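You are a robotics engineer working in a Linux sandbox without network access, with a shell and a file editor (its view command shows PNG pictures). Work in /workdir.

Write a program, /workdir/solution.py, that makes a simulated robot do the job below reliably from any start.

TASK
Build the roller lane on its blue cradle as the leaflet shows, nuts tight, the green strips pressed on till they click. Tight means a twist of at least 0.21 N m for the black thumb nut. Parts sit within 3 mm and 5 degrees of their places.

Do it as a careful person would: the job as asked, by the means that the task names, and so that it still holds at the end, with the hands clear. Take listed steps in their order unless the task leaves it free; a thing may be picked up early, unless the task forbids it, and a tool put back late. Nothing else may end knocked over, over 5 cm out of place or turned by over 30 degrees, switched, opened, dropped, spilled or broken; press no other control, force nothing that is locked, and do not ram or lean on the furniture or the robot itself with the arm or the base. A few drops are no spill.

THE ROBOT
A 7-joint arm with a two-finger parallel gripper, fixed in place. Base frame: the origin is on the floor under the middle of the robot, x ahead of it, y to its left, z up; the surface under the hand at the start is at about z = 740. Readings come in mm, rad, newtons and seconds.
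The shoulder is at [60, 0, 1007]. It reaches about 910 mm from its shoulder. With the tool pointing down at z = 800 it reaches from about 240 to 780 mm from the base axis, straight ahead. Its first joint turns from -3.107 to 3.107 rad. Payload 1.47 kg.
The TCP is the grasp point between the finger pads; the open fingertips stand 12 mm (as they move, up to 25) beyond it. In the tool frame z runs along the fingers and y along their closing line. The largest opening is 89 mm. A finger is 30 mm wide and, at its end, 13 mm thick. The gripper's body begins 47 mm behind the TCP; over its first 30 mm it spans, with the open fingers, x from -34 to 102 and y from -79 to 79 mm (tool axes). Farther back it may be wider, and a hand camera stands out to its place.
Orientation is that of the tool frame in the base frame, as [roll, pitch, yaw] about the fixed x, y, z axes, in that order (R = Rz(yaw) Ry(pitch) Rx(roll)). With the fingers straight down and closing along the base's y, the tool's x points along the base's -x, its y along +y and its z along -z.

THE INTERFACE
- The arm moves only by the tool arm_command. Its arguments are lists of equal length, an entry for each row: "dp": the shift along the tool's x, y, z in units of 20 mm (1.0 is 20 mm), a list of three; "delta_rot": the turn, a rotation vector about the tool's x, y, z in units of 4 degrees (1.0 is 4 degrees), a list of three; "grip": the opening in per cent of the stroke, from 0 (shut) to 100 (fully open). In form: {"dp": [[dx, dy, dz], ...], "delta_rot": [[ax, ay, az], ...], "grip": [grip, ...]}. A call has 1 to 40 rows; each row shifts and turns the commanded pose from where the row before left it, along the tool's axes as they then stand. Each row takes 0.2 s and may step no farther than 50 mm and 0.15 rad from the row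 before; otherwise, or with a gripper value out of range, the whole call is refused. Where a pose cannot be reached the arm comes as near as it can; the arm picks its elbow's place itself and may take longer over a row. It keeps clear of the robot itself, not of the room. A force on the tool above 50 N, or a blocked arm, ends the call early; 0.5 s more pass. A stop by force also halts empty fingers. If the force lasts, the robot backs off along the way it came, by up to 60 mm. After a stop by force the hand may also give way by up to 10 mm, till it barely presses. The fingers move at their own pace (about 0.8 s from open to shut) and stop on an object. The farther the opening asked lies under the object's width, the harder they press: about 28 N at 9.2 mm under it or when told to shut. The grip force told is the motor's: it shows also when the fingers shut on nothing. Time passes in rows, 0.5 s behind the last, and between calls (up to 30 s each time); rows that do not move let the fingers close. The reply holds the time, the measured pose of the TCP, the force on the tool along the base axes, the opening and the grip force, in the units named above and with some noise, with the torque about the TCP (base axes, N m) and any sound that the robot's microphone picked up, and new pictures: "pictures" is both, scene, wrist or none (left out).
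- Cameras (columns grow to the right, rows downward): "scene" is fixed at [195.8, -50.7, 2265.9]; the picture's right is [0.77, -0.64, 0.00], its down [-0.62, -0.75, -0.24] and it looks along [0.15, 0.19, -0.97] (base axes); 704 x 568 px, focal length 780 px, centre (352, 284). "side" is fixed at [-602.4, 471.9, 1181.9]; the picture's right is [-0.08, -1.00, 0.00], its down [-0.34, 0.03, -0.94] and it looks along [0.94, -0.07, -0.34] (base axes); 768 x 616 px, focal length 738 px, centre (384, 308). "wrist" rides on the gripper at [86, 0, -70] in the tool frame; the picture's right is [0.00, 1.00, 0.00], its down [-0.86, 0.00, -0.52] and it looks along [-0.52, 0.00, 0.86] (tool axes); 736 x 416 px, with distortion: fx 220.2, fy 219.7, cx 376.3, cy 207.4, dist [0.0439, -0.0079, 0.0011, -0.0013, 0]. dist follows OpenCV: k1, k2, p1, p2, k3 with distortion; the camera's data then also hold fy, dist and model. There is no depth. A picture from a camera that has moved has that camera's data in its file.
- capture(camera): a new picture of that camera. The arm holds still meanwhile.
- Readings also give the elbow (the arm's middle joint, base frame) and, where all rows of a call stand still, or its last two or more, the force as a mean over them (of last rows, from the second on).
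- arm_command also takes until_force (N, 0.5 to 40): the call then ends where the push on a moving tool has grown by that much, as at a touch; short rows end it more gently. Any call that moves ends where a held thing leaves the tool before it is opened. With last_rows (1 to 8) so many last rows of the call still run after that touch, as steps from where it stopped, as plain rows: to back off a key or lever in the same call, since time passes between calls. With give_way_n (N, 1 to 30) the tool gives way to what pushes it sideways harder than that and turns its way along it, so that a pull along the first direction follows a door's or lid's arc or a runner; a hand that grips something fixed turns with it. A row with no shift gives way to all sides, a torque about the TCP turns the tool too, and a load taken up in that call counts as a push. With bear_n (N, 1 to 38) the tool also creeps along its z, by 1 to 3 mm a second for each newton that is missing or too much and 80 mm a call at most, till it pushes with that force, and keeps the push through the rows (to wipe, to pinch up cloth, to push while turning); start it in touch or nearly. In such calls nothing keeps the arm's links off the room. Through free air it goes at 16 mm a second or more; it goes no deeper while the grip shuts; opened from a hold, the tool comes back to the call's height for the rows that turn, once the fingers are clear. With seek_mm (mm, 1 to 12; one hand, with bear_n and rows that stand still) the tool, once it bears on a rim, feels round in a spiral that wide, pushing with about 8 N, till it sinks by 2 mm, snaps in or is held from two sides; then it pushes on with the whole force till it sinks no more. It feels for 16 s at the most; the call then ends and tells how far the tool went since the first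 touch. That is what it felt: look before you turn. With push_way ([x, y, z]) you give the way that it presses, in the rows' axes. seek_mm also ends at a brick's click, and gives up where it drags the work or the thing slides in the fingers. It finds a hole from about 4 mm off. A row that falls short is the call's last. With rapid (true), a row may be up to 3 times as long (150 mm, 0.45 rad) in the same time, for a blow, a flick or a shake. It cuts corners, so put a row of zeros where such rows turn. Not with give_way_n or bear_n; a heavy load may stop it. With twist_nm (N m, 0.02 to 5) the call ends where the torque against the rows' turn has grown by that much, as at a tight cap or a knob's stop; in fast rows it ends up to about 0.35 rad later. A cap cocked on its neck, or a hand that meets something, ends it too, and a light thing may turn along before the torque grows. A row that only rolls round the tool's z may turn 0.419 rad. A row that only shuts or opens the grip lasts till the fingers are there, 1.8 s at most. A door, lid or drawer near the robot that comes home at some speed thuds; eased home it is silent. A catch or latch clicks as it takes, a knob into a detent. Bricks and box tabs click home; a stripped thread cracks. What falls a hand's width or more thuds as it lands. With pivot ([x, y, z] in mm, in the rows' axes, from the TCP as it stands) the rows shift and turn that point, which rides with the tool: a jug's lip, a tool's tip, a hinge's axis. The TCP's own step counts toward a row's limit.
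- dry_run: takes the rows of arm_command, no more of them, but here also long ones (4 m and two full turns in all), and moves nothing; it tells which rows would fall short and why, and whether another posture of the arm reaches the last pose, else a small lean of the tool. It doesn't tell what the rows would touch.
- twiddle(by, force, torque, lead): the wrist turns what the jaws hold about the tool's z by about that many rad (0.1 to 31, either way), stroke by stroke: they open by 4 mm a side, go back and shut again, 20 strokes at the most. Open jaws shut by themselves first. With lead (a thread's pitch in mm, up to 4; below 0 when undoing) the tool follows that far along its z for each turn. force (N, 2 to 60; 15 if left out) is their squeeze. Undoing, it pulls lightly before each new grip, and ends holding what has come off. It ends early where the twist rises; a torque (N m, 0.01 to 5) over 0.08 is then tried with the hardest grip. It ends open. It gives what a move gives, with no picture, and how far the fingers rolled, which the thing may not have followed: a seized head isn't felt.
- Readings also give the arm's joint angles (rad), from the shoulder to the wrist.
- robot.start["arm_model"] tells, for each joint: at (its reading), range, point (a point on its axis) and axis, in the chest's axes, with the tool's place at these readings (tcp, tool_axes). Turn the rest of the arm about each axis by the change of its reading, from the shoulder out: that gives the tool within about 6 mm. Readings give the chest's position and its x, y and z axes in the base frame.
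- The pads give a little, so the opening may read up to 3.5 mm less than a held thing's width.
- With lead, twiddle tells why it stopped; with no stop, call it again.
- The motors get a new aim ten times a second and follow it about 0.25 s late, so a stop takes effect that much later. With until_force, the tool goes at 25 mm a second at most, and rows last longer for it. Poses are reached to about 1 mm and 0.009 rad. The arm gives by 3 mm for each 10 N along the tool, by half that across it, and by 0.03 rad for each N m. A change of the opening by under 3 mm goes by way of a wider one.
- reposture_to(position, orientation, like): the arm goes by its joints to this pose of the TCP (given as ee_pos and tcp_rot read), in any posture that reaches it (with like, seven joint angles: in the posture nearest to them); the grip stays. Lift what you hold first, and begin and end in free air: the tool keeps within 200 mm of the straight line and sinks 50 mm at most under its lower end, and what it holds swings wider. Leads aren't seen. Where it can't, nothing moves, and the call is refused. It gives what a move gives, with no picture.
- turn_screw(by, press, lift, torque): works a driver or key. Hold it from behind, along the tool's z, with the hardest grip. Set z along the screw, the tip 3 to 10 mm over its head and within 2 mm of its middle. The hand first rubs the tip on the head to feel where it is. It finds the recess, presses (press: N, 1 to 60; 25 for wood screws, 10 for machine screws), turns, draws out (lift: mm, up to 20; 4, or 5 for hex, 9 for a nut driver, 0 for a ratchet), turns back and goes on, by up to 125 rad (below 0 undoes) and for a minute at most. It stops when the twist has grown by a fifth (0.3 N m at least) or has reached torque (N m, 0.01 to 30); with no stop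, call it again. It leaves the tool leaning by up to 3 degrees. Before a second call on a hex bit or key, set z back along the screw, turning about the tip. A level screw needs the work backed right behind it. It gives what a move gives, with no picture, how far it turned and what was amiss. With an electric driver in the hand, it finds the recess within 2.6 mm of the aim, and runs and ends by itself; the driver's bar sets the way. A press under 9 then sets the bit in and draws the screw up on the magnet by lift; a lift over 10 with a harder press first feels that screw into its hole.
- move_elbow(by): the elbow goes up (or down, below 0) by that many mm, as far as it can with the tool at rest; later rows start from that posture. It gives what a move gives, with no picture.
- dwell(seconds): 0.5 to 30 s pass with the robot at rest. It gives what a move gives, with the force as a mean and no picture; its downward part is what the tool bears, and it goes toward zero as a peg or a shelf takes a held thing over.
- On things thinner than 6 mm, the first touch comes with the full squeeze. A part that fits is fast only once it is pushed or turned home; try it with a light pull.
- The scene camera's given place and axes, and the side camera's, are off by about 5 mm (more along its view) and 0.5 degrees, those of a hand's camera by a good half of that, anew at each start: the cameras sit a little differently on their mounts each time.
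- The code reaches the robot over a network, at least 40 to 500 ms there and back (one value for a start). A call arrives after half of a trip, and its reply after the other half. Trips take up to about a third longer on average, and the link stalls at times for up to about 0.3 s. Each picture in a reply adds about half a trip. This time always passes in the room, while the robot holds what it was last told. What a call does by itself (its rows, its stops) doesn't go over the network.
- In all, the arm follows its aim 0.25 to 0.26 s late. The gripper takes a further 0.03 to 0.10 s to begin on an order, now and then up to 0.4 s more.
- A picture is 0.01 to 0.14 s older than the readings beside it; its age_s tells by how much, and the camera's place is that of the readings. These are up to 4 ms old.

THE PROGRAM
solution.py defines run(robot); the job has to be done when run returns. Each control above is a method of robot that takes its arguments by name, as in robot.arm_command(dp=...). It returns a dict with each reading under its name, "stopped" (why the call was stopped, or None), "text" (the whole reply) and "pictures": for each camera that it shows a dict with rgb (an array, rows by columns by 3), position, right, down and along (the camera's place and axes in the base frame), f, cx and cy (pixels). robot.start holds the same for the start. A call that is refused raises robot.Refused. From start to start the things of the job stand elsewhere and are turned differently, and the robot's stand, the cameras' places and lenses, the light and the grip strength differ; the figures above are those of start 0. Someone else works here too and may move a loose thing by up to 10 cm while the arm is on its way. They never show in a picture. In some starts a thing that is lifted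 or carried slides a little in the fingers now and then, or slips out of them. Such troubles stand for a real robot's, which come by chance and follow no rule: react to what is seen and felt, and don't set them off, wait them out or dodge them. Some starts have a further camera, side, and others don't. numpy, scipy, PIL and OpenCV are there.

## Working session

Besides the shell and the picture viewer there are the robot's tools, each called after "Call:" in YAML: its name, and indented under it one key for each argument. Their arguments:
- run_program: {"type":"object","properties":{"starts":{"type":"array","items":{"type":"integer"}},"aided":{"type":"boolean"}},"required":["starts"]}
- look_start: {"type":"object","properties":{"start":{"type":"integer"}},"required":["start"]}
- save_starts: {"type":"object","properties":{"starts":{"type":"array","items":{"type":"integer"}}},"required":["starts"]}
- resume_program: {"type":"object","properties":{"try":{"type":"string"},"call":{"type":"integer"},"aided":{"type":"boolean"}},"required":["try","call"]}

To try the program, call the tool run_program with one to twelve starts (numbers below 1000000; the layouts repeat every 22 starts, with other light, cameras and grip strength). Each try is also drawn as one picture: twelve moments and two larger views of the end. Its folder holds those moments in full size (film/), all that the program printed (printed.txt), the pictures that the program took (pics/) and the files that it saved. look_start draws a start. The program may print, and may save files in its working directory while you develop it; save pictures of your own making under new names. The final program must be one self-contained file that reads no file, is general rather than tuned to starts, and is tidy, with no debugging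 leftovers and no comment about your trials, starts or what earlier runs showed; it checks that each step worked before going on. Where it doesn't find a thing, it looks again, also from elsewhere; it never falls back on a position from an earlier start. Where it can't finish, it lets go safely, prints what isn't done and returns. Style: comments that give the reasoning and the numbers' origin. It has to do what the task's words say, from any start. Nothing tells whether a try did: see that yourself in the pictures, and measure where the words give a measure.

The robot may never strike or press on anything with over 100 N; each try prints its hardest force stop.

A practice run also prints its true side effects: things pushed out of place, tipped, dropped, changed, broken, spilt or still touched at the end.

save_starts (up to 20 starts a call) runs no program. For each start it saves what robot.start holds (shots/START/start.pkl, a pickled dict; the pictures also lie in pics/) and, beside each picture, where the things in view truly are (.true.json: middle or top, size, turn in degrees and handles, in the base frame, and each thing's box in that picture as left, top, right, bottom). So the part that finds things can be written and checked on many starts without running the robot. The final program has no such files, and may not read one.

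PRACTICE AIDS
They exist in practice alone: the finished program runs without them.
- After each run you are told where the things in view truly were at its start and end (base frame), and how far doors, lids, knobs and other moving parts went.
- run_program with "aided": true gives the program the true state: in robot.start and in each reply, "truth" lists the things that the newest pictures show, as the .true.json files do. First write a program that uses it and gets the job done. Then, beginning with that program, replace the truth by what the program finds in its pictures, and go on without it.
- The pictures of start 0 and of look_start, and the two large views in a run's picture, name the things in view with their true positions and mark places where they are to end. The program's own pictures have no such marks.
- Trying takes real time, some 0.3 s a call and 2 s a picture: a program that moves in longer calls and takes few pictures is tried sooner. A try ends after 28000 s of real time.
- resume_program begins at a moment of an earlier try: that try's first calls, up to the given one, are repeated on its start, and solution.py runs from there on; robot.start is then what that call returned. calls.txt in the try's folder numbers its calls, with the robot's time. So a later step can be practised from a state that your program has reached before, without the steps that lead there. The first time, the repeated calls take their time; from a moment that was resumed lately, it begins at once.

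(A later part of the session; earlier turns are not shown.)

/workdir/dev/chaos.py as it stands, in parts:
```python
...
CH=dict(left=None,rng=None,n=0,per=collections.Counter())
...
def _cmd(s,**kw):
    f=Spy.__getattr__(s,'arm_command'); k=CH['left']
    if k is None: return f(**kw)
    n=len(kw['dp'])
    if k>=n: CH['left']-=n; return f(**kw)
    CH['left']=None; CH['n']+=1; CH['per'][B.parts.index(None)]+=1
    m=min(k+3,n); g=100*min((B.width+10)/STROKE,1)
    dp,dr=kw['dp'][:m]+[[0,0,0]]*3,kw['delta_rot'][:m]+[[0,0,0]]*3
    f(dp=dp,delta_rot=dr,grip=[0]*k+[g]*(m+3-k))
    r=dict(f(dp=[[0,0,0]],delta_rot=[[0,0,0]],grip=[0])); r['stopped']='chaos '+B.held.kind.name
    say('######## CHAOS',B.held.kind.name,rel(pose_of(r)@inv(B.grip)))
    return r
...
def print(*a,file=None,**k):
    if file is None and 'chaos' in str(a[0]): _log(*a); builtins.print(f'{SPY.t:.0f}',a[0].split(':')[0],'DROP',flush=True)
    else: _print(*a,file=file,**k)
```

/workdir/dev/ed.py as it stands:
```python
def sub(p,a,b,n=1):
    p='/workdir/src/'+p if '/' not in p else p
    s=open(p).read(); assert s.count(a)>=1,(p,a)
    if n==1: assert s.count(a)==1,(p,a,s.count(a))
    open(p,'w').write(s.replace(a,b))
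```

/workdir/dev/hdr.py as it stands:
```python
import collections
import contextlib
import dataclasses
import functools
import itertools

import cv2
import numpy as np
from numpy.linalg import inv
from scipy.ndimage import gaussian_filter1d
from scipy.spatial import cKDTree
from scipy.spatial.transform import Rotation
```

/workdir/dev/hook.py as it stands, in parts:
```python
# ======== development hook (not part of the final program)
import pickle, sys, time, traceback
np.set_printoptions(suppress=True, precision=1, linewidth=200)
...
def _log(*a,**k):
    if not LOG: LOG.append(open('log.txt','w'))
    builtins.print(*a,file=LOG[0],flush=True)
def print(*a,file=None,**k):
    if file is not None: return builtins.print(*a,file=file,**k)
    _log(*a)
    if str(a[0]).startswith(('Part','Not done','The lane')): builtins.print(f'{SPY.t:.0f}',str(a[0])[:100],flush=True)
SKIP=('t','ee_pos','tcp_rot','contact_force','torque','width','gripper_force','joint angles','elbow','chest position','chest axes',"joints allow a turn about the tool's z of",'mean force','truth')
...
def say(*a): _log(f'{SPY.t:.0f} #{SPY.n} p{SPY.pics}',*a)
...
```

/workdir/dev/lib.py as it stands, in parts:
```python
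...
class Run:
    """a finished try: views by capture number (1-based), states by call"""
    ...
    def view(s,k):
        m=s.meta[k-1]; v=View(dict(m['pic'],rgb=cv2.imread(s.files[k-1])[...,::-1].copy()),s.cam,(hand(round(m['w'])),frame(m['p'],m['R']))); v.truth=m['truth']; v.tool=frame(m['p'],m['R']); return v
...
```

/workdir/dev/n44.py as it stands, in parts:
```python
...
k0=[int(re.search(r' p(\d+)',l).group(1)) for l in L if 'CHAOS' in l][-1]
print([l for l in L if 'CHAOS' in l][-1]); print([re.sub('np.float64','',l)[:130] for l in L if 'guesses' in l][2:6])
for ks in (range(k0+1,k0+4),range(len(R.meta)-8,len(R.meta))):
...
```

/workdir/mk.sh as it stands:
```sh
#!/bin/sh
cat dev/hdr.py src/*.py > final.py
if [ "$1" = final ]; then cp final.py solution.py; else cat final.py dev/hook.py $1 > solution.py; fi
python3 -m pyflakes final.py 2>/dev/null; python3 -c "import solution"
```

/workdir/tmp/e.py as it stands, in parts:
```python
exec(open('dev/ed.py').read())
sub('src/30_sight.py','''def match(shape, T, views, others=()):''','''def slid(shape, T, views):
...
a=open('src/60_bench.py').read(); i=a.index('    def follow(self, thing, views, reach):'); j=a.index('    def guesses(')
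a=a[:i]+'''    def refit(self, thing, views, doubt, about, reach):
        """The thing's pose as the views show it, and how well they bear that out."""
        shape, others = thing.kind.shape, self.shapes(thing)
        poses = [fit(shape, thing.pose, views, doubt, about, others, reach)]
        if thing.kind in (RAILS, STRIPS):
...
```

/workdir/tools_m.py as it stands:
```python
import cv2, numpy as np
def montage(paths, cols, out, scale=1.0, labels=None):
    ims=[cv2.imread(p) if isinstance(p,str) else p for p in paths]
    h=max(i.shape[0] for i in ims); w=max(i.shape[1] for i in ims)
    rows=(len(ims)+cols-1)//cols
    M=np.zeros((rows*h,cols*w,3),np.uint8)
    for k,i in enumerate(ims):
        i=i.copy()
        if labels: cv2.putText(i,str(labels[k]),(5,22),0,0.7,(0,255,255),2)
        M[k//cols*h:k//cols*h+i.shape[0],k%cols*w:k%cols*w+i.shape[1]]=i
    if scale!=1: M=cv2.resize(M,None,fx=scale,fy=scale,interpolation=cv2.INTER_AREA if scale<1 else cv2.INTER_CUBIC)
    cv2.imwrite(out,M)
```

View /workdir/tmp/a.png

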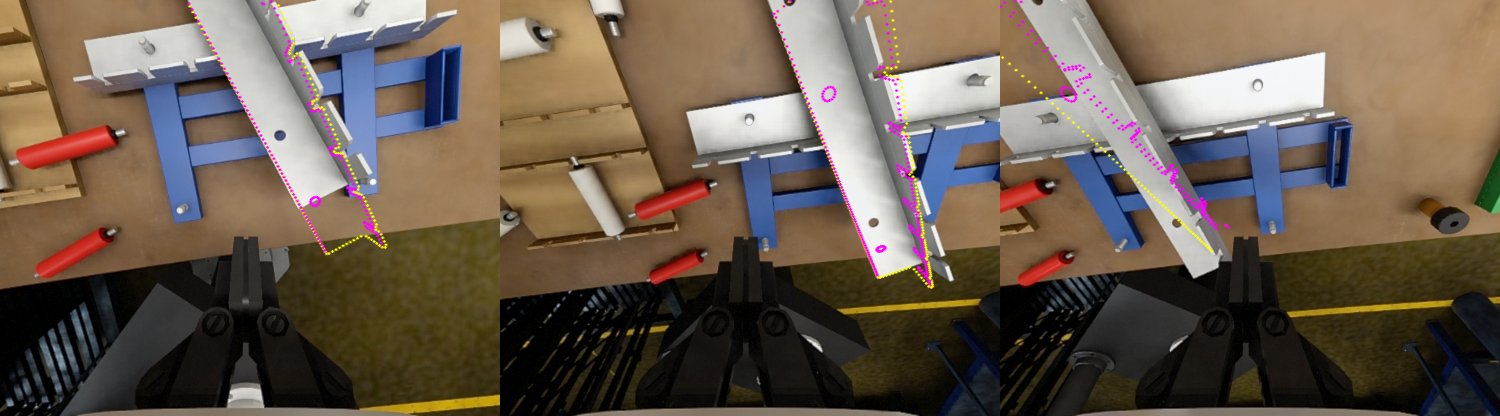

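```bash
cd /workdir; grep -B1 "hand met" runs/026_start234/log.txt | cut -c1-130;  grep -B2 "hand met" runs/026_start234/log.txt | grep -c CHAOS; awk '/STEP 9 /{f=1} f' runs/026_start230/log.txt | grep -v "tray\|discover" | cut -c1-150 | head -22; grep -B6 "not in the fingers" runs/026_start237/log.txt | cut -c1-150 | grep -v follow
```

```text
950 #524 p93   feel True [-55.7  -1.8  74.9] y90.6 p0.3 r-0.1 F [-0.4, -0.6, 0.4] M [-0.03, 0.01, 0.0]
Part 9 (white roller): the hand met something on its way down.
--
1395 #819 p171   feel True [181.8  -1.   57.1] y90.3 p-0.1 r-0.1 F [0.4, 0.3, 1.0] M [-0.01, -0.04, 0.01]
Part 17 (end stop): the hand met something on its way down.
2
1127 #607 p112 ==== STEP 9 white roller
1127 #607 p112 PICK white roller [299.3 140.2  10.4] y-90.0 p0.1 r0.2
1138 #615 p115   measure 3 white roller [300.2 141.1  10.5] y-89.6 p0.0 r-0.1 m0.91 moved 1.3  err[-0.7  0.2  0.4] yaw -0.4 tilt 8 
1143 #619 p116   follow 1 white roller [300.  140.3  10.6] y-89.6 p0.0 r-0.1 m0.84 moved 0.8  err[ 0.  -0.1  0.6] yaw -0.4 tilt 8 
1143 #619 p116   measure 4 white roller [300.2 141.1  10.6] y-89.6 p0.1 r-0.1 m0.85 moved 0.1  err[-0.7  0.1  0.5] yaw -0.4 tilt 8 
1152 #625 p116   feel False [300.9 139.9  30.7] y-89.8 p0.1 r-0.2 F [0.2, -0.7, -1.0] M [-0.02, 0.01, -0.02]
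1161 #629 p116   feel False [-59.7  -1.1  67.4] y-89.7 p0.1 r-0.2 F [0.3, 0.2, -0.9] M [-0.02, -0.01, 0.05]
1161 #630 p117   slide [0. 0. 0.] 0 deg planned  err[-1.1 -0.3  1.8] yaw 0.5 tilt 6 
1161 #630 p117   cradle match 0.53 share 0.41
1169 #635 p117   feel True [-59.4  -1.4  50.4] y-90.0 p0.4 r-0.3 F [-0.3, 0.9, 0.1] M [0.04, 0.01, -0.02]
1178 #640 p117   feel True [-59.8  -1.7  49.7] y-90.1 p0.3 r0.2 F [0.5, 1.6, 0.2] M [-0.02, 0.01, -0.05]
1187 #646 p117   feel True [-59.    0.2  50.5] y-90.1 p0.3 r0.2 F [-0.4, 2.0, 0.1] M [0.05, 0.02, -0.07]
1196 #652 p117   feel True [-59.2  -1.4  50.7] y-90.1 p0.3 r0.2 F [-0.8, 1.1, -1.0] M [0.04, 0.01, -0.05]
1204 #658 p117   feel True [-58.6   0.5  51.8] y-90.0 p0.3 r0.1 F [0.5, 1.8, -0.7] M [0.04, 0.06, -0.01]
1214 #664 p117   feel True [-59.7  -1.8  50.1] y-90.1 p0.1 r0.1 F [3.1, -0.2, 0.3] M [0.06, -0.04, -0.04]
1221 #668 p117   feel True [-59.1   0.5  50.6] y-90.1 p0.3 r0.1 F [-1.2, 2.1, -0.3] M [0.07, 0.06, -0.04]
1228 #672 p117   feel True [-60.6  -4.9  52.3] y-90.0 p0.3 r0.2 F [-0.6, -0.7, 1.0] M [-0.03, 0.03, 0.02]
1234 #676 p117   feel True [-59.3   1.   51.4] y-90.0 p0.3 r0.2 F [-0.8, -0.4, -0.9] M [-0.02, 0.0, -0.01]
Part 9 (white roller): the white roller does not go into its seat.
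1236 #677 p117 PUT DOWN [300.2 141.1  10.6] y-89.6 p0.1 r-0.1
1247 #681 p117   feel False [299.8 141.7  29.8] y-89.5 p0.0 r0.1 F [0.4, 0.4, -0.8] M [0.02, 0.01, -0.05]
1247 #682 p118   slide [ 0.   0.  -0.5] 0 deg planned  err[-0.4 -0.2  1.7] yaw -0.3 tilt 4 
766 #388 p60 ==== STEP 7 white roller
766 #388 p60 PICK white roller [-221.5 -105.4   11.4] y21.1 p-0.1 r-0.0
777 #396 p63   measure 3 white roller [-222.5 -106.1   11.2] y21.2 p-0.0 r-0.0 m0.63 moved 1.3  err[-0.5 -0.8 -0. ] yaw 0.3 tilt 8 
784 #400 p64   measure 4 white roller [-222.7 -105.9   11.5] y21.1 p-0.1 r-0.0 m0.76 moved 0.4  err[-0.6 -0.5  0.2] yaw 0.2 tilt 8 
791 #404 p64   feel True [-224.6 -104.9   29.3] y20.9 p-0.2 r0.1 F [-0.6, -0.1, 2.9] M [0.0, -0.02, 0.0]
Part 7 (white roller): the white roller is not in the fingers.
--
1103 #604 p116 discover 3 False 2s missing {'tray': 1}
1103 #604 p116   plan white roller [28.   0.  17.5] dir [0.0, 0.0, -1.0] 29 cost 3.5 roll -74 0.5s
1113 #608 p117   measure 4 white roller [-276.6  232.9   11.1] y7.5 p-0.0 r-0.0 m0.80 moved 0.2  err[-0.3 -0.6 -0.1] yaw -0.5 tilt 8 
1123 #615 p117   feel False [-276.   231.8   30.3] y7.6 p0.2 r-0.2 F [0.6, -0.2, -0.6] M [0.0, -0.01, 0.04]
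Part 12 (white roller): the white roller is not in the fingers.
```

```bash
cd /workdir; awk '/STEP 9 /{f=1} f' runs/026_start230/log.txt | grep "feel True\|follow . cradle\|measure 3 white.* 3[67]\.\|STEP" | cut -c1-110 | sed -n 11,32p; grep "#6[56][0-9] " runs/026_start230/moves.txt | cut -c1-95 | sed -n 4,16p
```

```text
1254 #687 p118   feel True [301.3 141.   12.3] y-89.5 p0.0 r0.1 F [0.0, -0.5, -0.4] M [-0.03, 0.08, 0.0]
1264 #696 p121   follow 3 cradle [ 0.6 -0.6  0.4] y0.1 p0.2 r-0.2 m0.59 moved 0.4  err[0.  1.2 1.6] yaw 0.4 ti
1264 #696 p121 ==== STEP 9 white roller
1310 #728 p134   follow 3 cradle [ 0.8 -0.6  0.3] y0.1 p0.1 r-0.2 m0.61 moved 0.2  err[0.2 1.1 1.4] yaw 0.3 ti
1310 #728 p134 ==== STEP 9 white roller
1353 #753 p139   feel True [-59.8  -0.6  37.7] y89.8 p-0.3 r0.3 F [-0.1, 0.4, 0.7] M [0.01, 0.0, -0.03]
1361 #761 p142   measure 3 white roller [-59.7  -0.9  37.2] y89.4 p-0.0 r0.1 m0.79 moved 0.5  err[ 0.4 -0.8  0
1361 #761 p142 ==== STEP 10 white roller
1429 #805 p155   follow 3 cradle [ 0.7 -0.6  0.3] y0.1 p0.1 r-0.3 m0.58 moved 0.1  err[0.2 1.2 1.4] yaw 0.3 ti
1429 #805 p155 ==== STEP 10 white roller
1474 #830 p160   feel True [-19.4  -0.2  48.9] y-89.8 p0.3 r0.0 F [-0.7, 0.3, 0.7] M [0.03, 0.01, -0.02]
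1482 #834 p160   feel True [-19.6  -0.7  48.4] y-90.0 p0.3 r0.0 F [-0.1, 0.8, 0.3] M [0.04, -0.02, -0.08]
1489 #838 p160   feel True [-19.4  -0.4  48.7] y-89.9 p0.3 r0.0 F [-1.7, 0.0, -0.4] M [0.01, 0.0, -0.08]
1497 #842 p160   feel True [-19.7  -1.5  47.6] y-90.2 p0.5 r-0.2 F [0.2, -0.4, 0.3] M [0.01, 0.0, -0.02]
1505 #847 p160   feel True [-19.2   1.3  49.2] y-90.0 p0.3 r-0.1 F [-0.4, 0.2, 1.3] M [-0.03, -0.07, 0.01]
1512 #850 p160   feel True [-19.3  -0.5  48.2] y-90.1 p0.5 r-0.2 F [0.0, 0.8, -0.4] M [0.03, -0.02, -0.03]
1521 #856 p160   feel True [-19.4   2.6  49.3] y-90.1 p0.4 r-0.1 F [-0.3, -0.6, 0.8] M [0.01, -0.01, -0.01]
1532 #861 p160   feel True [-20.   -1.8  36.5] y-90.1 p0.4 r0.3 F [0.3, 0.8, 0.3] M [-0.01, 0.04, -0.3]
1541 #869 p163   measure 3 white roller [-19.3  -0.6  37. ] y-90.7 p0.0 r-0.1 m0.76 moved 0.3  err[-0.8  0.1  
1541 #869 p163 ==== STEP 11 red roller
1585 #896 p168   feel True [19.8 -0.5 37.5] y89.8 p-0.2 r-0.1 F [0.2, 0.0, 0.7] M [0.01, -0.08, -0.24]
1593 #904 p171 ==== STEP 12 white roller
1196.9 #653 arm_ n=3  p=[338.0, 137.6, 821.7] F=[0.2, -0.2, -0.8] M=[0.01, -0.01, -0.02] w=21.4
1197.8 #654 arm_ n=1  p=[340.6, 138.8, 822.5] F=[0.5, -0.8, 0.3] M=[0.01, -0.02, 0.01] w=21.4 q
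1198.7 #655 arm_ n=1  p=[339.7, 138.6, 822.4] F=[0.1, -0.2, -0.4] M=[0.02, -0.02, 0.01] w=21.4 
1199.6 #656 arm_ n=1  p=[339.6, 138.6, 822.3] F=[0.2, -0.5, -0.3] M=[0.02, -0.01, 0.0] w=21.4 q
1200.5 #657 arm_ n=1  p=[339.8, 137.5, 822.0] F=[0.0, 0.3, -0.5] M=[0.01, 0.01, -0.01] w=21.4 q
1204.4 #658 arm_ n=39 {'until_force': 5} p=[340.2, 137.2, 809.3] F=[0.5, 1.8, -0.7] M=[0.04, 0.
1205.7 #659 arm_ n=3  p=[339.5, 136.3, 820.6] F=[-0.1, 0.0, 0.3] M=[0.01, 0.0, 0.01] w=21.4 q3=
1206.6 #660 arm_ n=1  p=[336.4, 138.2, 821.4] F=[0.6, 0.7, 0.2] M=[0.01, -0.01, 0.05] w=21.4 q3
1207.5 #661 arm_ n=1  p=[335.7, 137.8, 821.2] F=[0.0, 0.4, -0.9] M=[0.03, 0.01, 0.01] w=21.4 q3
1208.4 #662 arm_ n=1  p=[336.6, 138.3, 821.2] F=[0.1, 0.3, -0.6] M=[0.01, 0.04, 0.02] w=21.4 q3
1209.5 #663 arm_ n=1  p=[337.1, 137.5, 820.6] F=[0.3, 1.0, -1.3] M=[0.0, 0.02, -0.02] w=21.4 q3
1213.6 #664 arm_ n=39 {'until_force': 5} p=[337.8, 138.3, 807.5] F=[3.1, -0.2, 0.3] M=[0.06, -0
1214.9 #665 arm_ n=3  p=[338.4, 137.2, 821.5] F=[0.1, 0.7, -0.6] M=[-0.01, -0.04, 0.05] w=21.4 
```

```bash
cd /workdir; export OMP_NUM_THREADS=1 OPENBLAS_NUM_THREADS=1; python3 - <<'EOF'
exec(open('dev/ed.py').read())
sub('dev/chaos.py',"""    say('######## CHAOS',""","""    builtins.print(f'{SPY.t:.0f} DROP',B.parts.index(None)+1,flush=True); CH['mute']=True
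    say('######## CHAOS',""")
sub('dev/chaos.py',"""    if file is None and 'chaos' in str(a[0]): _log(*a); builtins.print(f'{SPY.t:.0f}',a[0].split(':')[0],'DROP',flush=True)
""","""    if file is None and str(a[0]).startswith('Part') and CH.pop('mute',False): _log(*a)
""")
sub('dev/hook.py',"""builtins.print(f'{SPY.t:.0f}',str(a[0])[:100],flush=True)""","""builtins.print(f'{SPY.t:.0f}',re.sub(r' \\(.*?\\): (the (white |red |thumb |guide |end )?(roller|nut|strip|stop|rail) )?',' ',str(a[0])).replace('a move ended early (stopped in row','row')[:60],flush=True)""")
sub('dev/hook.py',"import pickle, sys, time, traceback","import pickle, sys, time, traceback, re")
EOF
./mk.sh dev/chaos.py; df -h /workdir | tail -1; du -sh runs
```

```text
/dev/vda        252G  4.0G   78G   5% /
2.2G	runs
```

Call:
run_program:
  starts: [238,239,240,241,242,243,244,245]
  aided: true

```text
start 238: the program ran to its end; ended at 2324 s after 1422 calls; force stops 0; side effects: none; picture: runs/027_start238/film.png
truly, at the start (base frame, mm): blue lane cradle middle [440.0, -7.0, 757.0], turned -90.0 degrees; slotted rail middle [595.0, 44.0, 757.0], turned -89.0 degrees; slotted rail middle [701.0, 3.0, 757.0], turned -87.0 degrees; white roller middle [413.0, 210.0, 751.0], turned 178.0 degrees; white roller middle [700.0, 321.0, 751.0], turned 154.0 degrees; white roller middle [577.0, 256.0, 762.0], turned 0.0 degrees; white roller middle [577.0, 348.0, 762.0], turned 0.0 degrees; red brake roller middle [433.0, 348.0, 762.0], turned 0.0 degrees; white roller middle [407.0, 465.0, 751.0], turned -146.0 degrees; white roller middle [563.0, 453.0, 751.0], turned 19.0 degrees; red brake roller middle [577.0, 302.0, 762.0], turned 0.0 degrees; yellow end stop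 middle [523.0, -252.0, 782.0], turned -61.0 degrees; green guide strip middle [500.0, -325.0, 751.0], turned 0.0 degrees; green guide strip middle [603.0, -394.0, 751.0], turned 177.0 degrees; black thumb nut middle [621.0, -226.0, 762.0], turned -82.0 degrees; black thumb nut middle [616.0, -172.0, 762.0], turned 114.0 degrees
truly, at the end (base frame, mm): blue lane cradle middle [436.0, -7.0, 757.0], turned -90.0 degrees; slotted rail middle [508.0, 30.0, 773.0], turned -90.0 degrees; slotted rail middle [365.0, 30.0, 773.0], turned 90.0 degrees; white roller middle [436.0, 90.0, 777.0], turned 180.0 degrees; white roller middle [437.0, 50.0, 777.0], turned 180.0 degrees; white roller middle [438.0, 170.0, 777.0], turned 0.0 degrees; white roller middle [438.0, 130.0, 777.0], turned 0.0 degrees; red brake roller middle [436.0, -110.0, 777.0], turned 0.0 degrees; white roller middle [437.0, -30.0, 777.0], turned -180.0 degrees; white roller middle [436.0, -70.0, 777.0], turned 0.0 degrees; red brake roller middle [436.0, 10.0, 777.0], turned 0.0 degrees; yellow end stop middle [436.0, -148.0, 781.0], turned -91.0 degrees; green guide strip middle [487.0, 30.0, 795.0], turned 90.0 degrees; green guide strip middle [387.0, 30.0, 795.0], turned -90.0 degrees; black thumb nut middle [357.0, -70.0, 781.0], turned -106.0 degrees; black thumb nut middle [515.0, -71.0, 781.0], turned 67.0 degrees
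110 DROP 1
185 Part 1 had to be drawn into the open.
222 Part 1 was not under the hand.
318 Part 1 is not in the fingers.
520 DROP 3
1043 DROP 6
1285 Part 8 was not under the hand.
1597 DROP 14
1718 DROP 15
1822 Part 15 was not under the hand.
1897 Part 15 was not under the hand.
2005 Part 15 was not under the hand.
2057 Part 15 there is no way to get at the guide strip.
2150 Part 15 was not where it had been.
2324 The lane is built.

start 239: the program ran to its end; ended at 1681 s after 1029 calls; force stops 0; side effects: none; picture: runs/027_start239/film.png
truly, at the start (base frame, mm): blue lane cradle middle [422.0, 341.0, 757.0], turned -45.0 degrees; slotted rail middle [512.0, 471.0, 757.0], turned -48.0 degrees; slotted rail middle [585.0, 514.0, 757.0], turned -43.0 degrees; white roller middle [69.0, 657.0, 751.0], turned 104.0 degrees; white roller middle [90.0, 515.0, 751.0], turned 125.0 degrees; white roller middle [345.0, 630.0, 762.0], turned 45.0 degrees; white roller middle [148.0, 773.0, 751.0], turned -14.0 degrees; red brake roller middle [178.0, 593.0, 762.0], turned 45.0 degrees; white roller middle [251.0, 437.0, 751.0], turned -130.0 degrees; white roller middle [247.0, 727.0, 762.0], turned 45.0 degrees; red brake roller middle [312.0, 662.0, 762.0], turned 45.0 degrees; yellow end stop middle [717.0, 279.0, 782.0], turned -42.0 degrees; green guide strip middle [706.0, 177.0, 751.0], turned 46.0 degrees; green guide strip middle [797.0, 133.0, 751.0], turned -124.0 degrees; black thumb nut middle [479.0, 129.0, 762.0], turned -163.0 degrees; black thumb nut middle [595.0, 170.0, 762.0], turned 74.0 degrees
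truly, at the end (base frame, mm): blue lane cradle middle [422.0, 341.0, 757.0], turned -45.0 degrees; slotted rail middle [447.0, 417.0, 773.0], turned -45.0 degrees; slotted rail middle [346.0, 317.0, 773.0], turned 134.0 degrees; white roller middle [439.0, 324.0, 777.0], turned 45.0 degrees; white roller middle [326.0, 438.0, 777.0], turned 45.0 degrees; white roller middle [298.0, 466.0, 777.0], turned 45.0 degrees; white roller middle [467.0, 296.0, 777.0], turned -135.0 degrees; red brake roller middle [495.0, 267.0, 777.0], turned 45.0 degrees; white roller middle [354.0, 410.0, 777.0], turned -135.0 degrees; white roller middle [382.0, 381.0, 777.0], turned 45.0 degrees; red brake roller middle [411.0, 353.0, 777.0], turned 45.0 degrees; yellow end stop middle [521.0, 241.0, 781.0], turned -45.0 degrees; green guide strip middle [431.0, 402.0, 795.0], turned 135.0 degrees; green guide strip middle [362.0, 332.0, 795.0], turned -45.0 degrees; black thumb nut middle [269.0, 382.0, 781.0], turned -152.0 degrees; black thumb nut middle [382.0, 493.0, 781.0], turned 52.0 degrees
114 DROP 1
900 DROP 9
967 DROP 10
1068 DROP 11
1260 Part 13 had to be laid down and taken anew.
1401 DROP 15
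1537 DROP 16
1681 The lane is built.

start 240: the program ran to its end; ended at 1674 s after 1071 calls; force stops 0; side effects: none; picture: runs/027_start240/film.png
truly, at the start (base frame, mm): blue lane cradle middle [387.0, 235.0, 757.0], turned -45.0 degrees; slotted rail middle [458.0, 370.0, 757.0], turned -46.0 degrees; slotted rail middle [558.0, 429.0, 757.0], turned 146.0 degrees; white roller middle [99.0, 364.0, 751.0], turned -21.0 degrees; white roller middle [120.0, 595.0, 757.0], turned 137.0 degrees; white roller middle [176.0, 685.0, 751.0], turned 64.0 degrees; white roller middle [333.0, 651.0, 751.0], turned 116.0 degrees; red brake roller middle [171.0, 423.0, 760.0], turned -14.0 degrees; white roller middle [216.0, 321.0, 751.0], turned 46.0 degrees; white roller middle [34.0, 523.0, 751.0], turned 55.0 degrees; red brake roller middle [265.0, 551.0, 762.0], turned 45.0 degrees; yellow end stop middle [639.0, 194.0, 782.0], turned -30.0 degrees; green guide strip middle [690.0, 91.0, 751.0], turned 46.0 degrees; green guide strip middle [697.0, 8.0, 751.0], turned -123.0 degrees; black thumb nut middle [718.0, 272.0, 762.0], turned 65.0 degrees; black thumb nut middle [563.0, 34.0, 762.0], turned -68.0 degrees
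truly, at the end (base frame, mm): blue lane cradle middle [387.0, 235.0, 757.0], turned -45.0 degrees; slotted rail middle [411.0, 312.0, 773.0], turned -45.0 degrees; slotted rail middle [311.0, 211.0, 773.0], turned 135.0 degrees; white roller middle [262.0, 360.0, 777.0], turned -135.0 degrees; white roller middle [291.0, 332.0, 777.0], turned 45.0 degrees; white roller middle [347.0, 275.0, 777.0], turned 45.0 degrees; white roller middle [319.0, 304.0, 777.0], turned 45.0 degrees; red brake roller middle [375.0, 247.0, 777.0], turned 45.0 degrees; white roller middle [404.0, 219.0, 777.0], turned 45.0 degrees; white roller middle [432.0, 192.0, 777.0], turned 45.0 degrees; red brake roller middle [460.0, 162.0, 777.0], turned 45.0 degrees; yellow end stop middle [487.0, 135.0, 781.0], turned -45.0 degrees; green guide strip middle [396.0, 296.0, 795.0], turned -45.0 degrees; green guide strip middle [326.0, 226.0, 795.0], turned 135.0 degrees; black thumb nut middle [345.0, 387.0, 781.0], turned 45.0 degrees; black thumb nut middle [487.0, 246.0, 781.0], turned -114.0 degrees
257 Part 3 was not under the hand.
1020 DROP 11
1126 DROP 12
1256 Part 13 had to be laid down and taken anew.
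1294 DROP 13
1401 Part 14 had to be laid down and taken anew.
1597 DROP 17
1674 The lane is built.

start 241: the program ran to its end; ended at 1830 s after 1076 calls; force stops 0; side effects: none; picture: runs/027_start241/film.png
truly, at the start (base frame, mm): blue lane cradle middle [390.0, -7.0, 757.0], turned -90.0 degrees; slotted rail middle [541.0, 30.0, 757.0], turned -90.0 degrees; slotted rail middle [619.0, 30.0, 757.0], turned -90.0 degrees; white roller middle [530.0, 478.0, 751.0], turned -120.0 degrees; white roller middle [354.0, 434.0, 758.0], turned -79.0 degrees; white roller middle [527.0, 256.0, 762.0], turned 0.0 degrees; white roller middle [620.0, 262.0, 751.0], turned -82.0 degrees; red brake roller middle [304.0, 445.0, 751.0], turned 88.0 degrees; white roller middle [306.0, 225.0, 751.0], turned 125.0 degrees; white roller middle [527.0, 394.0, 762.0], turned 0.0 degrees; red brake roller middle [442.0, 202.0, 751.0], turned -9.0 degrees; yellow end stop middle [581.0, -203.0, 782.0], turned -73.0 degrees; green guide strip middle [465.0, -347.0, 751.0], turned 1.0 degrees; green guide strip middle [420.0, -483.0, 751.0], turned 20.0 degrees; black thumb nut middle [341.0, -205.0, 762.0], turned 90.0 degrees; black thumb nut middle [463.0, -255.0, 762.0], turned 176.0 degrees
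truly, at the end (base frame, mm): blue lane cradle middle [387.0, -9.0, 757.0], turned -90.0 degrees; slotted rail middle [457.0, 28.0, 773.0], turned -90.0 degrees; slotted rail middle [316.0, 29.0, 773.0], turned 90.0 degrees; white roller middle [386.0, 49.0, 777.0], turned 180.0 degrees; white roller middle [354.0, 225.0, 759.0], turned -95.0 degrees; white roller middle [388.0, 155.0, 785.0], turned 15.0 degrees; white roller middle [620.0, 262.0, 751.0], turned -82.0 degrees; red brake roller middle [304.0, 445.0, 751.0], turned 88.0 degrees; white roller middle [387.0, 88.0, 777.0], turned 0.0 degrees; white roller middle [386.0, 128.0, 777.0], turned 0.0 degrees; red brake roller middle [387.0, 9.0, 777.0], turned 0.0 degrees; yellow end stop middle [581.0, -203.0, 782.0], turned -73.0 degrees; green guide strip middle [465.0, -347.0, 751.0], turned 1.0 degrees; green guide strip middle [420.0, -483.0, 751.0], turned 20.0 degrees; black thumb nut middle [308.0, 128.0, 781.0], turned 99.0 degrees; black thumb nut middle [466.0, 128.0, 781.0], turned -172.0 degrees
129 Part 1 the hand met something on its way down.
905 DROP 7
1132 Part 9 does not go into its seat.
1191 DROP 9
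1383 Part 11 row 1: the held thing left the tool; the commanded p
1556 Part 12 does not go into its seat.
1613 DROP 12
1758 Part 12 does not go into its seat.
1767 Part 12 the hand met something on its way down.
1773 Part 12 the hand met something on its way down.
1779 Part 12 the hand met something on its way down.
1785 Part 12 the hand met something on its way down.
1792 Part 12 the hand met something on its way down.
1798 Part 12 the hand met something on its way down.
1804 Part 12 the hand met something on its way down.
1810 Part 12 the hand met something on its way down.
1816 Part 12 the hand met something on its way down.
1830 Not done: parts 12 (white roller), 13 (white roller), 14 (re

start 242: the program ran to its end; ended at 353 s after 176 calls; force stops 0; side effects: none; picture: runs/027_start242/film.png
truly, at the start (base frame, mm): blue lane cradle middle [387.0, 235.0, 757.0], turned -45.0 degrees; slotted rail middle [467.0, 368.0, 757.0], turned -45.0 degrees; slotted rail middle [524.0, 417.0, 757.0], turned 131.0 degrees; white roller middle [57.0, 564.0, 751.0], turned 73.0 degrees; white roller middle [70.0, 427.0, 751.0], turned 136.0 degrees; white roller middle [298.0, 518.0, 762.0], turned 45.0 degrees; white roller middle [233.0, 583.0, 762.0], turned 45.0 degrees; red brake roller middle [154.0, 692.0, 751.0], turned 0.0 degrees; white roller middle [249.0, 371.0, 751.0], turned -91.0 degrees; white roller middle [200.0, 616.0, 762.0], turned 45.0 degrees; red brake roller middle [360.0, 637.0, 751.0], turned 65.0 degrees; yellow end stop middle [584.0, 134.0, 782.0], turned -46.0 degrees; green guide strip middle [755.0, -68.0, 751.0], turned -125.0 degrees; green guide strip middle [762.0, 77.0, 751.0], turned 49.0 degrees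; black thumb nut middle [627.0, 205.0, 762.0], turned 126.0 degrees; black thumb nut middle [497.0, 32.0, 762.0], turned 39.0 degrees
truly, at the end (base frame, mm): blue lane cradle middle [387.0, 235.0, 757.0], turned -45.0 degrees; slotted rail middle [473.0, 374.0, 757.0], turned -45.0 degrees; slotted rail middle [524.0, 417.0, 757.0], turned 131.0 degrees; white roller middle [57.0, 564.0, 751.0], turned 73.0 degrees; white roller middle [70.0, 427.0, 751.0], turned 136.0 degrees; white roller middle [298.0, 518.0, 762.0], turned 45.0 degrees; white roller middle [233.0, 583.0, 762.0], turned 45.0 degrees; red brake roller middle [154.0, 692.0, 751.0], turned 0.0 degrees; white roller middle [567.0, 26.0, 751.0], turned -133.0 degrees; white roller middle [200.0, 616.0, 762.0], turned 45.0 degrees; red brake roller middle [360.0, 637.0, 751.0], turned 65.0 degrees; yellow end stop middle [584.0, 134.0, 782.0], turned -46.0 degrees; green guide strip middle [755.0, -68.0, 751.0], turned -125.0 degrees; green guide strip middle [762.0, 77.0, 751.0], turned 49.0 degrees; black thumb nut middle [627.0, 205.0, 762.0], turned 126.0 degrees; black thumb nut middle [498.0, -44.0, 762.0], turned 37.0 degrees
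124 DROP 1
202 Part 1 the hand met something on its way down.
280 Part 1 a move ended early (it fell short).
287 Part 1 the hand met something on its way down.
293 Part 1 the hand met something on its way down.
300 Part 1 the hand met something on its way down.
306 Part 1 the hand met something on its way down.
313 Part 1 the hand met something on its way down.
319 Part 1 the hand met something on its way down.
326 Part 1 the hand met something on its way down.
332 Part 1 the hand met something on its way down.
338 Part 1 the hand met something on its way down.
353 Not done: parts 1 (rail), 2 (rail), 3 (thumb nut), 4 (thumb

start 243: the program ran to its end; ended at 2254 s after 1253 calls; force stops 0; side effects: none; picture: runs/027_start243/film.png
truly, at the start (base frame, mm): blue lane cradle middle [440.0, -7.0, 757.0], turned -90.0 degrees; slotted rail middle [593.0, 51.0, 757.0], turned -95.0 degrees; slotted rail middle [671.0, 50.0, 757.0], turned -91.0 degrees; white roller middle [330.0, 305.0, 751.0], turned -87.0 degrees; white roller middle [406.0, 467.0, 751.0], turned -131.0 degrees; white roller middle [577.0, 256.0, 762.0], turned 0.0 degrees; white roller middle [598.0, 348.0, 760.0], turned -100.0 degrees; red brake roller middle [433.0, 348.0, 762.0], turned 0.0 degrees; white roller middle [453.0, 188.0, 751.0], turned 161.0 degrees; white roller middle [577.0, 490.0, 751.0], turned 166.0 degrees; red brake roller middle [677.0, 364.0, 751.0], turned -97.0 degrees; yellow end stop middle [492.0, -231.0, 782.0], turned -53.0 degrees; green guide strip middle [532.0, -323.0, 751.0], turned -4.0 degrees; green guide strip middle [572.0, -379.0, 751.0], turned 5.0 degrees; black thumb nut middle [385.0, -237.0, 762.0], turned -122.0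 degrees; black thumb nut middle [490.0, -447.0, 762.0], turned 175.0 degrees
truly, at the end (base frame, mm): blue lane cradle middle [438.0, -7.0, 757.0], turned -89.0 degrees; slotted rail middle [509.0, 30.0, 773.0], turned -90.0 degrees; slotted rail middle [367.0, 28.0, 773.0], turned 91.0 degrees; white roller middle [438.0, 129.0, 777.0], turned -179.0 degrees; white roller middle [430.0, 146.0, 792.0], turned -174.0 degrees; white roller middle [438.0, 170.0, 777.0], turned 1.0 degrees; white roller middle [439.0, -31.0, 777.0], turned -179.0 degrees; red brake roller middle [434.0, 348.0, 762.0], turned 0.0 degrees; white roller middle [437.0, 90.0, 777.0], turned -179.0 degrees; white roller middle [437.0, 50.0, 777.0], turned -179.0 degrees; red brake roller middle [439.0, 10.0, 777.0], turned -179.0 degrees; yellow end stop middle [492.0, -231.0, 782.0], turned -53.0 degrees; green guide strip middle [532.0, -323.0, 751.0], turned -4.0 degrees; green guide strip middle [572.0, -379.0, 751.0], turned 5.0 degrees; black thumb nut middle [358.0, 129.0, 781.0], turned -107.0 degrees; black thumb nut middle [360.0, -71.0, 781.0], turned -170.0 degrees
167 Part 1 a move ended early (it fell short).
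174 Part 1 the hand met something on its way down.
180 DROP 1
276 DROP 2
717 DROP 5
886 DROP 6
1114 Part 7 was not under the hand.
1297 DROP 10
1470 DROP 12
1684 Part 13 no white roller was found.
1727 Part 13 no white roller was found.
1773 Part 13 no white roller was found.
1854 Part 13 no white roller was found.
1899 Part 13 no white roller was found.
1982 Part 13 no white roller was found.
2028 Part 13 no white roller was found.
2072 Part 13 no white roller was found.
2115 Part 13 no white roller was found.
2153 Part 13 no white roller was found.
2198 Part 13 no white roller was found.
2250 Part 13 no white roller was found.
2254 Not done: parts 13 (white roller), 14 (red roller), 15 (guid

start 244: the program ran to its end; ended at 2062 s after 1120 calls; force stops 0; side effects: none; picture: runs/027_start244/film.png
truly, at the start (base frame, mm): blue lane cradle middle [352.0, 341.0, 757.0], turned -45.0 degrees; slotted rail middle [436.0, 481.0, 757.0], turned -49.0 degrees; slotted rail middle [566.0, 506.0, 757.0], turned 134.0 degrees; white roller middle [128.0, 555.0, 762.0], turned 45.0 degrees; white roller middle [17.0, 698.0, 751.0], turned 103.0 degrees; white roller middle [262.0, 624.0, 762.0], turned 45.0 degrees; white roller middle [194.0, 465.0, 751.0], turned -126.0 degrees; red brake roller middle [19.0, 524.0, 751.0], turned 140.0 degrees; white roller middle [183.0, 688.0, 760.0], turned -63.0 degrees; white roller middle [136.0, 799.0, 751.0], turned -138.0 degrees; red brake roller middle [253.0, 766.0, 751.0], turned 123.0 degrees; yellow end stop middle [669.0, 310.0, 782.0], turned -48.0 degrees; green guide strip middle [735.0, 52.0, 751.0], turned 35.0 degrees; green guide strip middle [719.0, 157.0, 751.0], turned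 49.0 degrees; black thumb nut middle [521.0, 184.0, 762.0], turned 62.0 degrees; black thumb nut middle [595.0, 236.0, 762.0], turned -118.0 degrees
truly, at the end (base frame, mm): blue lane cradle middle [351.0, 340.0, 757.0], turned -45.0 degrees; slotted rail middle [375.0, 417.0, 773.0], turned -45.0 degrees; slotted rail middle [275.0, 316.0, 773.0], turned 135.0 degrees; white roller middle [226.0, 465.0, 777.0], turned 45.0 degrees; white roller middle [369.0, 324.0, 777.0], turned 45.0 degrees; white roller middle [255.0, 437.0, 777.0], turned 45.0 degrees; white roller middle [311.0, 380.0, 777.0], turned -135.0 degrees; red brake roller middle [340.0, 353.0, 777.0], turned 45.0 degrees; white roller middle [283.0, 409.0, 777.0], turned -135.0 degrees; white roller middle [396.0, 296.0, 777.0], turned -135.0 degrees; red brake roller middle [338.0, 977.0, 751.0], turned 176.0 degrees; yellow end stop middle [669.0, 310.0, 782.0], turned -48.0 degrees; green guide strip middle [735.0, 52.0, 751.0], turned 35.0 degrees; green guide strip middle [719.0, 157.0, 751.0], turned 49.0 degrees; black thumb nut middle [199.0, 381.0, 781.0], turned 73.0 degrees; black thumb nut middle [340.0, 240.0, 781.0], turned -132.0 degrees
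119 DROP 1
206 Part 1 was not under the hand.
933 DROP 7
1056 DROP 8
1138 DROP 9
1476 DROP 14
1580 Part 14 no red roller was found.
1620 Part 14 no red roller was found.
1687 Part 14 no red roller was found.
1731 Part 14 no red roller was found.
1812 Part 14 no red roller was found.
1850 Part 14 no red roller was found.
1892 Part 14 no red roller was found.
1932 Part 14 no red roller was found.
1973 Part 14 no red roller was found.
2017 Part 14 no red roller was found.
2059 Part 14 no red roller was found.
2062 Not done: parts 14 (red roller), 15 (guide strip), 16 (guide

start 245: the program ran to its end; ended at 2897 s after 1679 calls; force stops 0; side effects: none; picture: runs/027_start245/film.png
truly, at the start (base frame, mm): blue lane cradle middle [387.0, 235.0, 757.0], turned -45.0 degrees; slotted rail middle [481.0, 336.0, 757.0], turned 137.0 degrees; slotted rail middle [517.0, 421.0, 757.0], turned -45.0 degrees; white roller middle [163.0, 449.0, 762.0], turned 45.0 degrees; white roller middle [19.0, 472.0, 751.0], turned 130.0 degrees; white roller middle [253.0, 392.0, 751.0], turned -116.0 degrees; white roller middle [344.0, 642.0, 751.0], turned 94.0 degrees; red brake roller middle [33.0, 576.0, 751.0], turned 126.0 degrees; white roller middle [196.0, 416.0, 762.0], turned 45.0 degrees; white roller middle [104.0, 640.0, 751.0], turned -35.0 degrees; red brake roller middle [319.0, 516.0, 760.0], turned -41.0 degrees; yellow end stop middle [679.0, 187.0, 782.0], turned -37.0 degrees; green guide strip middle [716.0, 138.0, 751.0], turned -132.0 degrees; green guide strip middle [734.0, 27.0, 751.0], turned 49.0 degrees; black thumb nut middle [729.0, -76.0, 762.0], turned 104.0 degrees; black thumb nut middle [697.0, 285.0, 762.0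], turned 31.0 degrees
truly, at the end (base frame, mm): blue lane cradle middle [387.0, 234.0, 757.0], turned -45.0 degrees; slotted rail middle [411.0, 311.0, 773.0], turned -44.0 degrees; slotted rail middle [312.0, 209.0, 773.0], turned 135.0 degrees; white roller middle [163.0, 449.0, 762.0], turned 45.0 degrees; white roller middle [19.0, 472.0, 751.0], turned 130.0 degrees; white roller middle [567.0, 8.0, 751.0], turned -136.0 degrees; white roller middle [344.0, 642.0, 751.0], turned 94.0 degrees; red brake roller middle [33.0, 576.0, 751.0], turned 126.0 degrees; white roller middle [196.0, 416.0, 762.0], turned 45.0 degrees; white roller middle [104.0, 640.0, 751.0], turned -35.0 degrees; red brake roller middle [319.0, 516.0, 760.0], turned -41.0 degrees; yellow end stop middle [679.0, 187.0, 782.0], turned -37.0 degrees; green guide strip middle [716.0, 138.0, 751.0], turned -132.0 degrees; green guide strip middle [734.0, 27.0, 751.0], turned 49.0 degrees; black thumb nut middle [377.0, 134.0, 781.0], turned -95.0 degrees; black thumb nut middle [234.0, 274.0, 781.0], turned 13.0 degrees
185 DROP 1
348 DROP 3
938 DROP 5
1179 Part 5 had to be laid down and taken anew.
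1281 Part 5 is not in the fingers.
1772 Part 6 no thumb nut was found.
1976 Part 6 was not under the hand.
2047 Part 6 no thumb nut was found.
2189 Part 6 no thumb nut was found.
2268 Part 6 no thumb nut was found.
2427 Part 6 no thumb nut was found.
2507 Part 6 no thumb nut was found.
2582 Part 6 no thumb nut was found.
2661 Part 6 no thumb nut was found.
2743 Part 6 no thumb nut was found.
2816 Part 6 no thumb nut was found.
2890 Part 6 no thumb nut was found.
2897 Not done: parts 6 (thumb nut), 7 (white roller), 8 (white ro
```

```bash
cd /workdir; cp -r src bak/src_g; awk '/CHAOS/{f=1} f' runs/027_start242/log.txt | grep -v "tray\|discover\|follow" | sed 's/np.float64//g' | cut -c1-130 | head -26; grep -n "^2[78][0-9]\." runs/027_start242/moves.txt | sed 's/ M=[^]]*]//' | cut -c1-190 | head -9
```

```text
124 #45 p16 ######## CHAOS white roller [-153.9   -3.4  105.2] y133.9 p-0.1 r-0.1
Part 1 (rail): a move ended early (chaos white roller).
128 #48 p16 SEARCH [248.1 369.9 885. ]
137 #55 p19   guesses white roller [((0.81), '[-154.4   -5.6   10.9] y133.4 p-0.1 r-0.0'), ((0.29), '[ 59.3 189.2  56. ] y-3.3 p0.
149 #61 p22   guesses white roller [((0.8), '[-154.3   -5.6   10.9] y133.4 p-0.0 r-0.0')]
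       white roller [-154.3   -5.6   10.9] y133.4 p-0.0 r-0.0
159 #67 p25 ==== STEP 1 rail
159 #67 p25 PICK white roller [-154.3   -5.6   10.9] y133.4 p-0.0 r-0.0
172 #75 p28   measure 3 white roller [-154.4   -5.4   11. ] y133.4 p-0.0 r-0.0 m0.91 moved 0.3  err[-0.4  0.9 -0. ] yaw 0.3 tilt 6
178 #79 p29   measure 4 white roller [-154.5   -5.3   10.9] y133.4 p-0.0 r-0.0 m0.84 moved 0.1  err[-0.3  0.9 -0.1] yaw 0.3 tilt 6
188 #86 p29   feel False [-154.6   -4.7   31.2] y133.4 p0.1 r0.2 F [-0.6, 0.9, -0.1] M [0.0, 0.02, -0.03]
188 #86 p29 PUT DOWN [320. -20.  11.] y90.0 p-0.0 r0.0
200 #90 p29   feel True [319.2 -18.8  64.7] y90.2 p-0.2 r0.0 F [1.1, 0.2, -0.5] M [0.01, 0.0, 0.01]
Part 1 (rail): the hand met something on its way down.
205 #93 p29 SEARCH [570.4  24.2 844.1]
214 #100 p32   guesses white roller [((0.77), '[314.9 -21.1  11.7] y91.7 p-0.0 r-0.1'), ((0.12), '[182.7 167.5  56.9] y88.7 p-4.9 
226 #106 p35   guesses white roller [((0.73), '[314.9 -21.2  11.5] y91.7 p0.0 r-0.1'), ((0.06), '[316.2 -91.3  29.4] y92.5 p-4.6 r
       white roller [314.9 -21.2  11.5] y91.7 p0.0 r-0.1
238 #112 p38 ==== STEP 1 rail
238 #112 p38 PICK rail [  2.3 157.3  -0.3] y0.2 p-0.0 r0.1
248 #120 p41   measure 3 rail [  2.3 157.5  -0.4] y0.2 p0.1 r0.0 m0.98 moved 0.2  err[-0.3 -0.5 -0.4] yaw 0.1 tilt 0 
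255 #124 p42   measure 4 rail [  2.3 157.5  -0.4] y0.2 p0.1 r0.0 m0.97 moved 0.0  err[-0.3 -0.5 -0.4] yaw 0.1 tilt 0 
264 #128 p42   feel False [  1.5 157.5  20.9] y0.2 p0.1 r-0.1 F [-0.3, -0.4, 0.8] M [-0.02, -0.02, -0.02]
268 #131 p42   feel False [ 3.2 76.8 49.6] y0.1 p0.2 r-0.2 F [-1.7, -2.2, 5.7] M [0.03, 0.06, 0.02]
268 #132 p43   cradle match 0.71 share 0.46
274 #137 p43   feel True [ 2.8 75.9 45.9] y0.1 p0.2 r-1.0 F [-2.6, -1.3, 4.0] M [0.06, 0.05, 0.08]
134:270.4 #134 arm_ n=1  p=[394.7, 294.2, 817.4] F=[-7.5, -9.1, 9.9] w=4.4 q3=-0.17 q7=1.48 
135:271.4 #135 arm_ n=1  p=[394.7, 294.2, 817.3] F=[-8.9, -10.7, 11.6] w=4.4 q3=-0.17 q7=1.48 
136:272.3 #136 arm_ n=1  p=[394.7, 294.3, 817.2] F=[-8.3, -10.9, 12.0] w=4.4 q3=-0.17 q7=1.48 
137:273.9 #137 arm_ n=40 {'until_force': 5} p=[394.8, 294.5, 818.2] F=[-2.6, -1.3, 4.0] w=4.4 q3=-0.17 q7=1.48 ['stopped in row 4: the force on the tool changed by as much as was asked; the 
138:274.9 #138 arm_ n=1  p=[393.7, 293.4, 816.0] F=[-5.4, -3.9, 8.0] w=4.4 q3=-0.17 q7=1.48 
139:275.9 #139 arm_ n=1  p=[393.1, 291.8, 814.4] F=[-2.6, 0.0, 4.1] w=4.4 q3=-0.17 q7=1.48 
140:276.9 #140 arm_ n=1  p=[393.2, 291.7, 814.2] F=[-6.5, -6.3, 7.7] w=4.4 q3=-0.17 q7=1.48 
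141:277.9 #141 arm_ n=1  p=[393.2, 291.5, 813.3] F=[-12.0, -10.1, 10.0] w=4.9 q3=-0.17 q7=1.48 
142:279.7 #142 arm_ n=5  p=[397.1, 296.0, 852.0] F=[0.0, -0.9, -2.1] w=2.6 q3=-0.17 q7=1.49 
```

```bash
cd /workdir; export OMP_NUM_THREADS=1 OPENBLAS_NUM_THREADS=1; grep -h "PICK rail\|measure . rail\|feel \|^Part" runs/027_start243/log.txt | cut -c1-130 | head -8;  echo; grep -h "PICK rail\|measure . rail\|feel \|^Part" runs/027_start241/log.txt | cut -c1-130 | head -5; cat > tmp/v.py <<'EOF'
exec(open('dev/lib.py').read())
def g(v): return (255*(v.rgb[...,::-1]/255)**0.75).astype(np.uint8)
R=Run('027_start242')
cv2.imwrite('tmp/a.png',np.hstack([g(R.view(k))[:,130:630] for k in (40,42,43)]))
EOF
python3 tmp/v.py
```

```text
109 #43 p16   feel False [-156.3   16.4   32. ] y70.7 p-0.0 r-0.3 F [-0.2, 0.0, -0.1] M [0.02, -0.01, -0.01]
118 #46 p16   feel False [200.3 174.8  31.3] y89.8 p0.3 r0.1 F [0.5, -0.2, -0.8] M [-0.01, 0.03, 0.0]
122 #49 p17   feel True [200.4 175.2  11.8] y89.8 p0.3 r0.1 F [0.0, 0.0, 0.2] M [0.0, 0.05, -0.02]
124 #51 p17 PICK rail [-19.  163.1   0.3] y-5.4 p0.0 r0.3
134 #60 p20   measure 3 rail [-18.9 163.1   0.3] y-5.4 p0.1 r0.2 m0.97 moved 0.2  err[0.4 0.6 0. ] yaw -0.2 tilt 0 
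140 #64 p21   measure 4 rail [-18.9 163.1   0.4] y-5.4 p0.1 r0.1 m0.97 moved 0.1  err[0.3 0.6 0.1] yaw -0.2 tilt 0 
148 #68 p21   feel False [-18.6 164.2  21. ] y-5.6 p-0.1 r0.1 F [-0.7, -0.2, 0.5] M [0.02, 0.0, -0.01]
152 #71 p21   feel False [ 2.4 80.5 51.8] y-0.5 p0.1 r-0.0 F [-3.6, 0.1, 6.3] M [0.01, -0.03, -0.02]

120 #44 p16   feel False [-173.4   51.6   31.6] y81.4 p-0.0 r-0.0 F [1.0, -0.1, -0.9] M [0.01, -0.02, 0.0]
128 #48 p16   feel True [320.  175.3  90.7] y89.9 p-0.0 r0.1 F [-0.7, -0.2, 1.2] M [0.01, -0.01, 0.05]
Part 1 (rail): the hand met something on its way down.
180 #84 p28   feel False [-195.9  -84.9   30.5] y34.7 p0.2 r-0.0 F [-0.5, -0.4, -0.7] M [-0.04, 0.01, -0.01]
190 #87 p28   feel False [335.9  54.8  30.2] y-90.0 p-0.3 r0.1 F [0.4, 0.0, 0.1] M [0.04, 0.04, -0.03]
```

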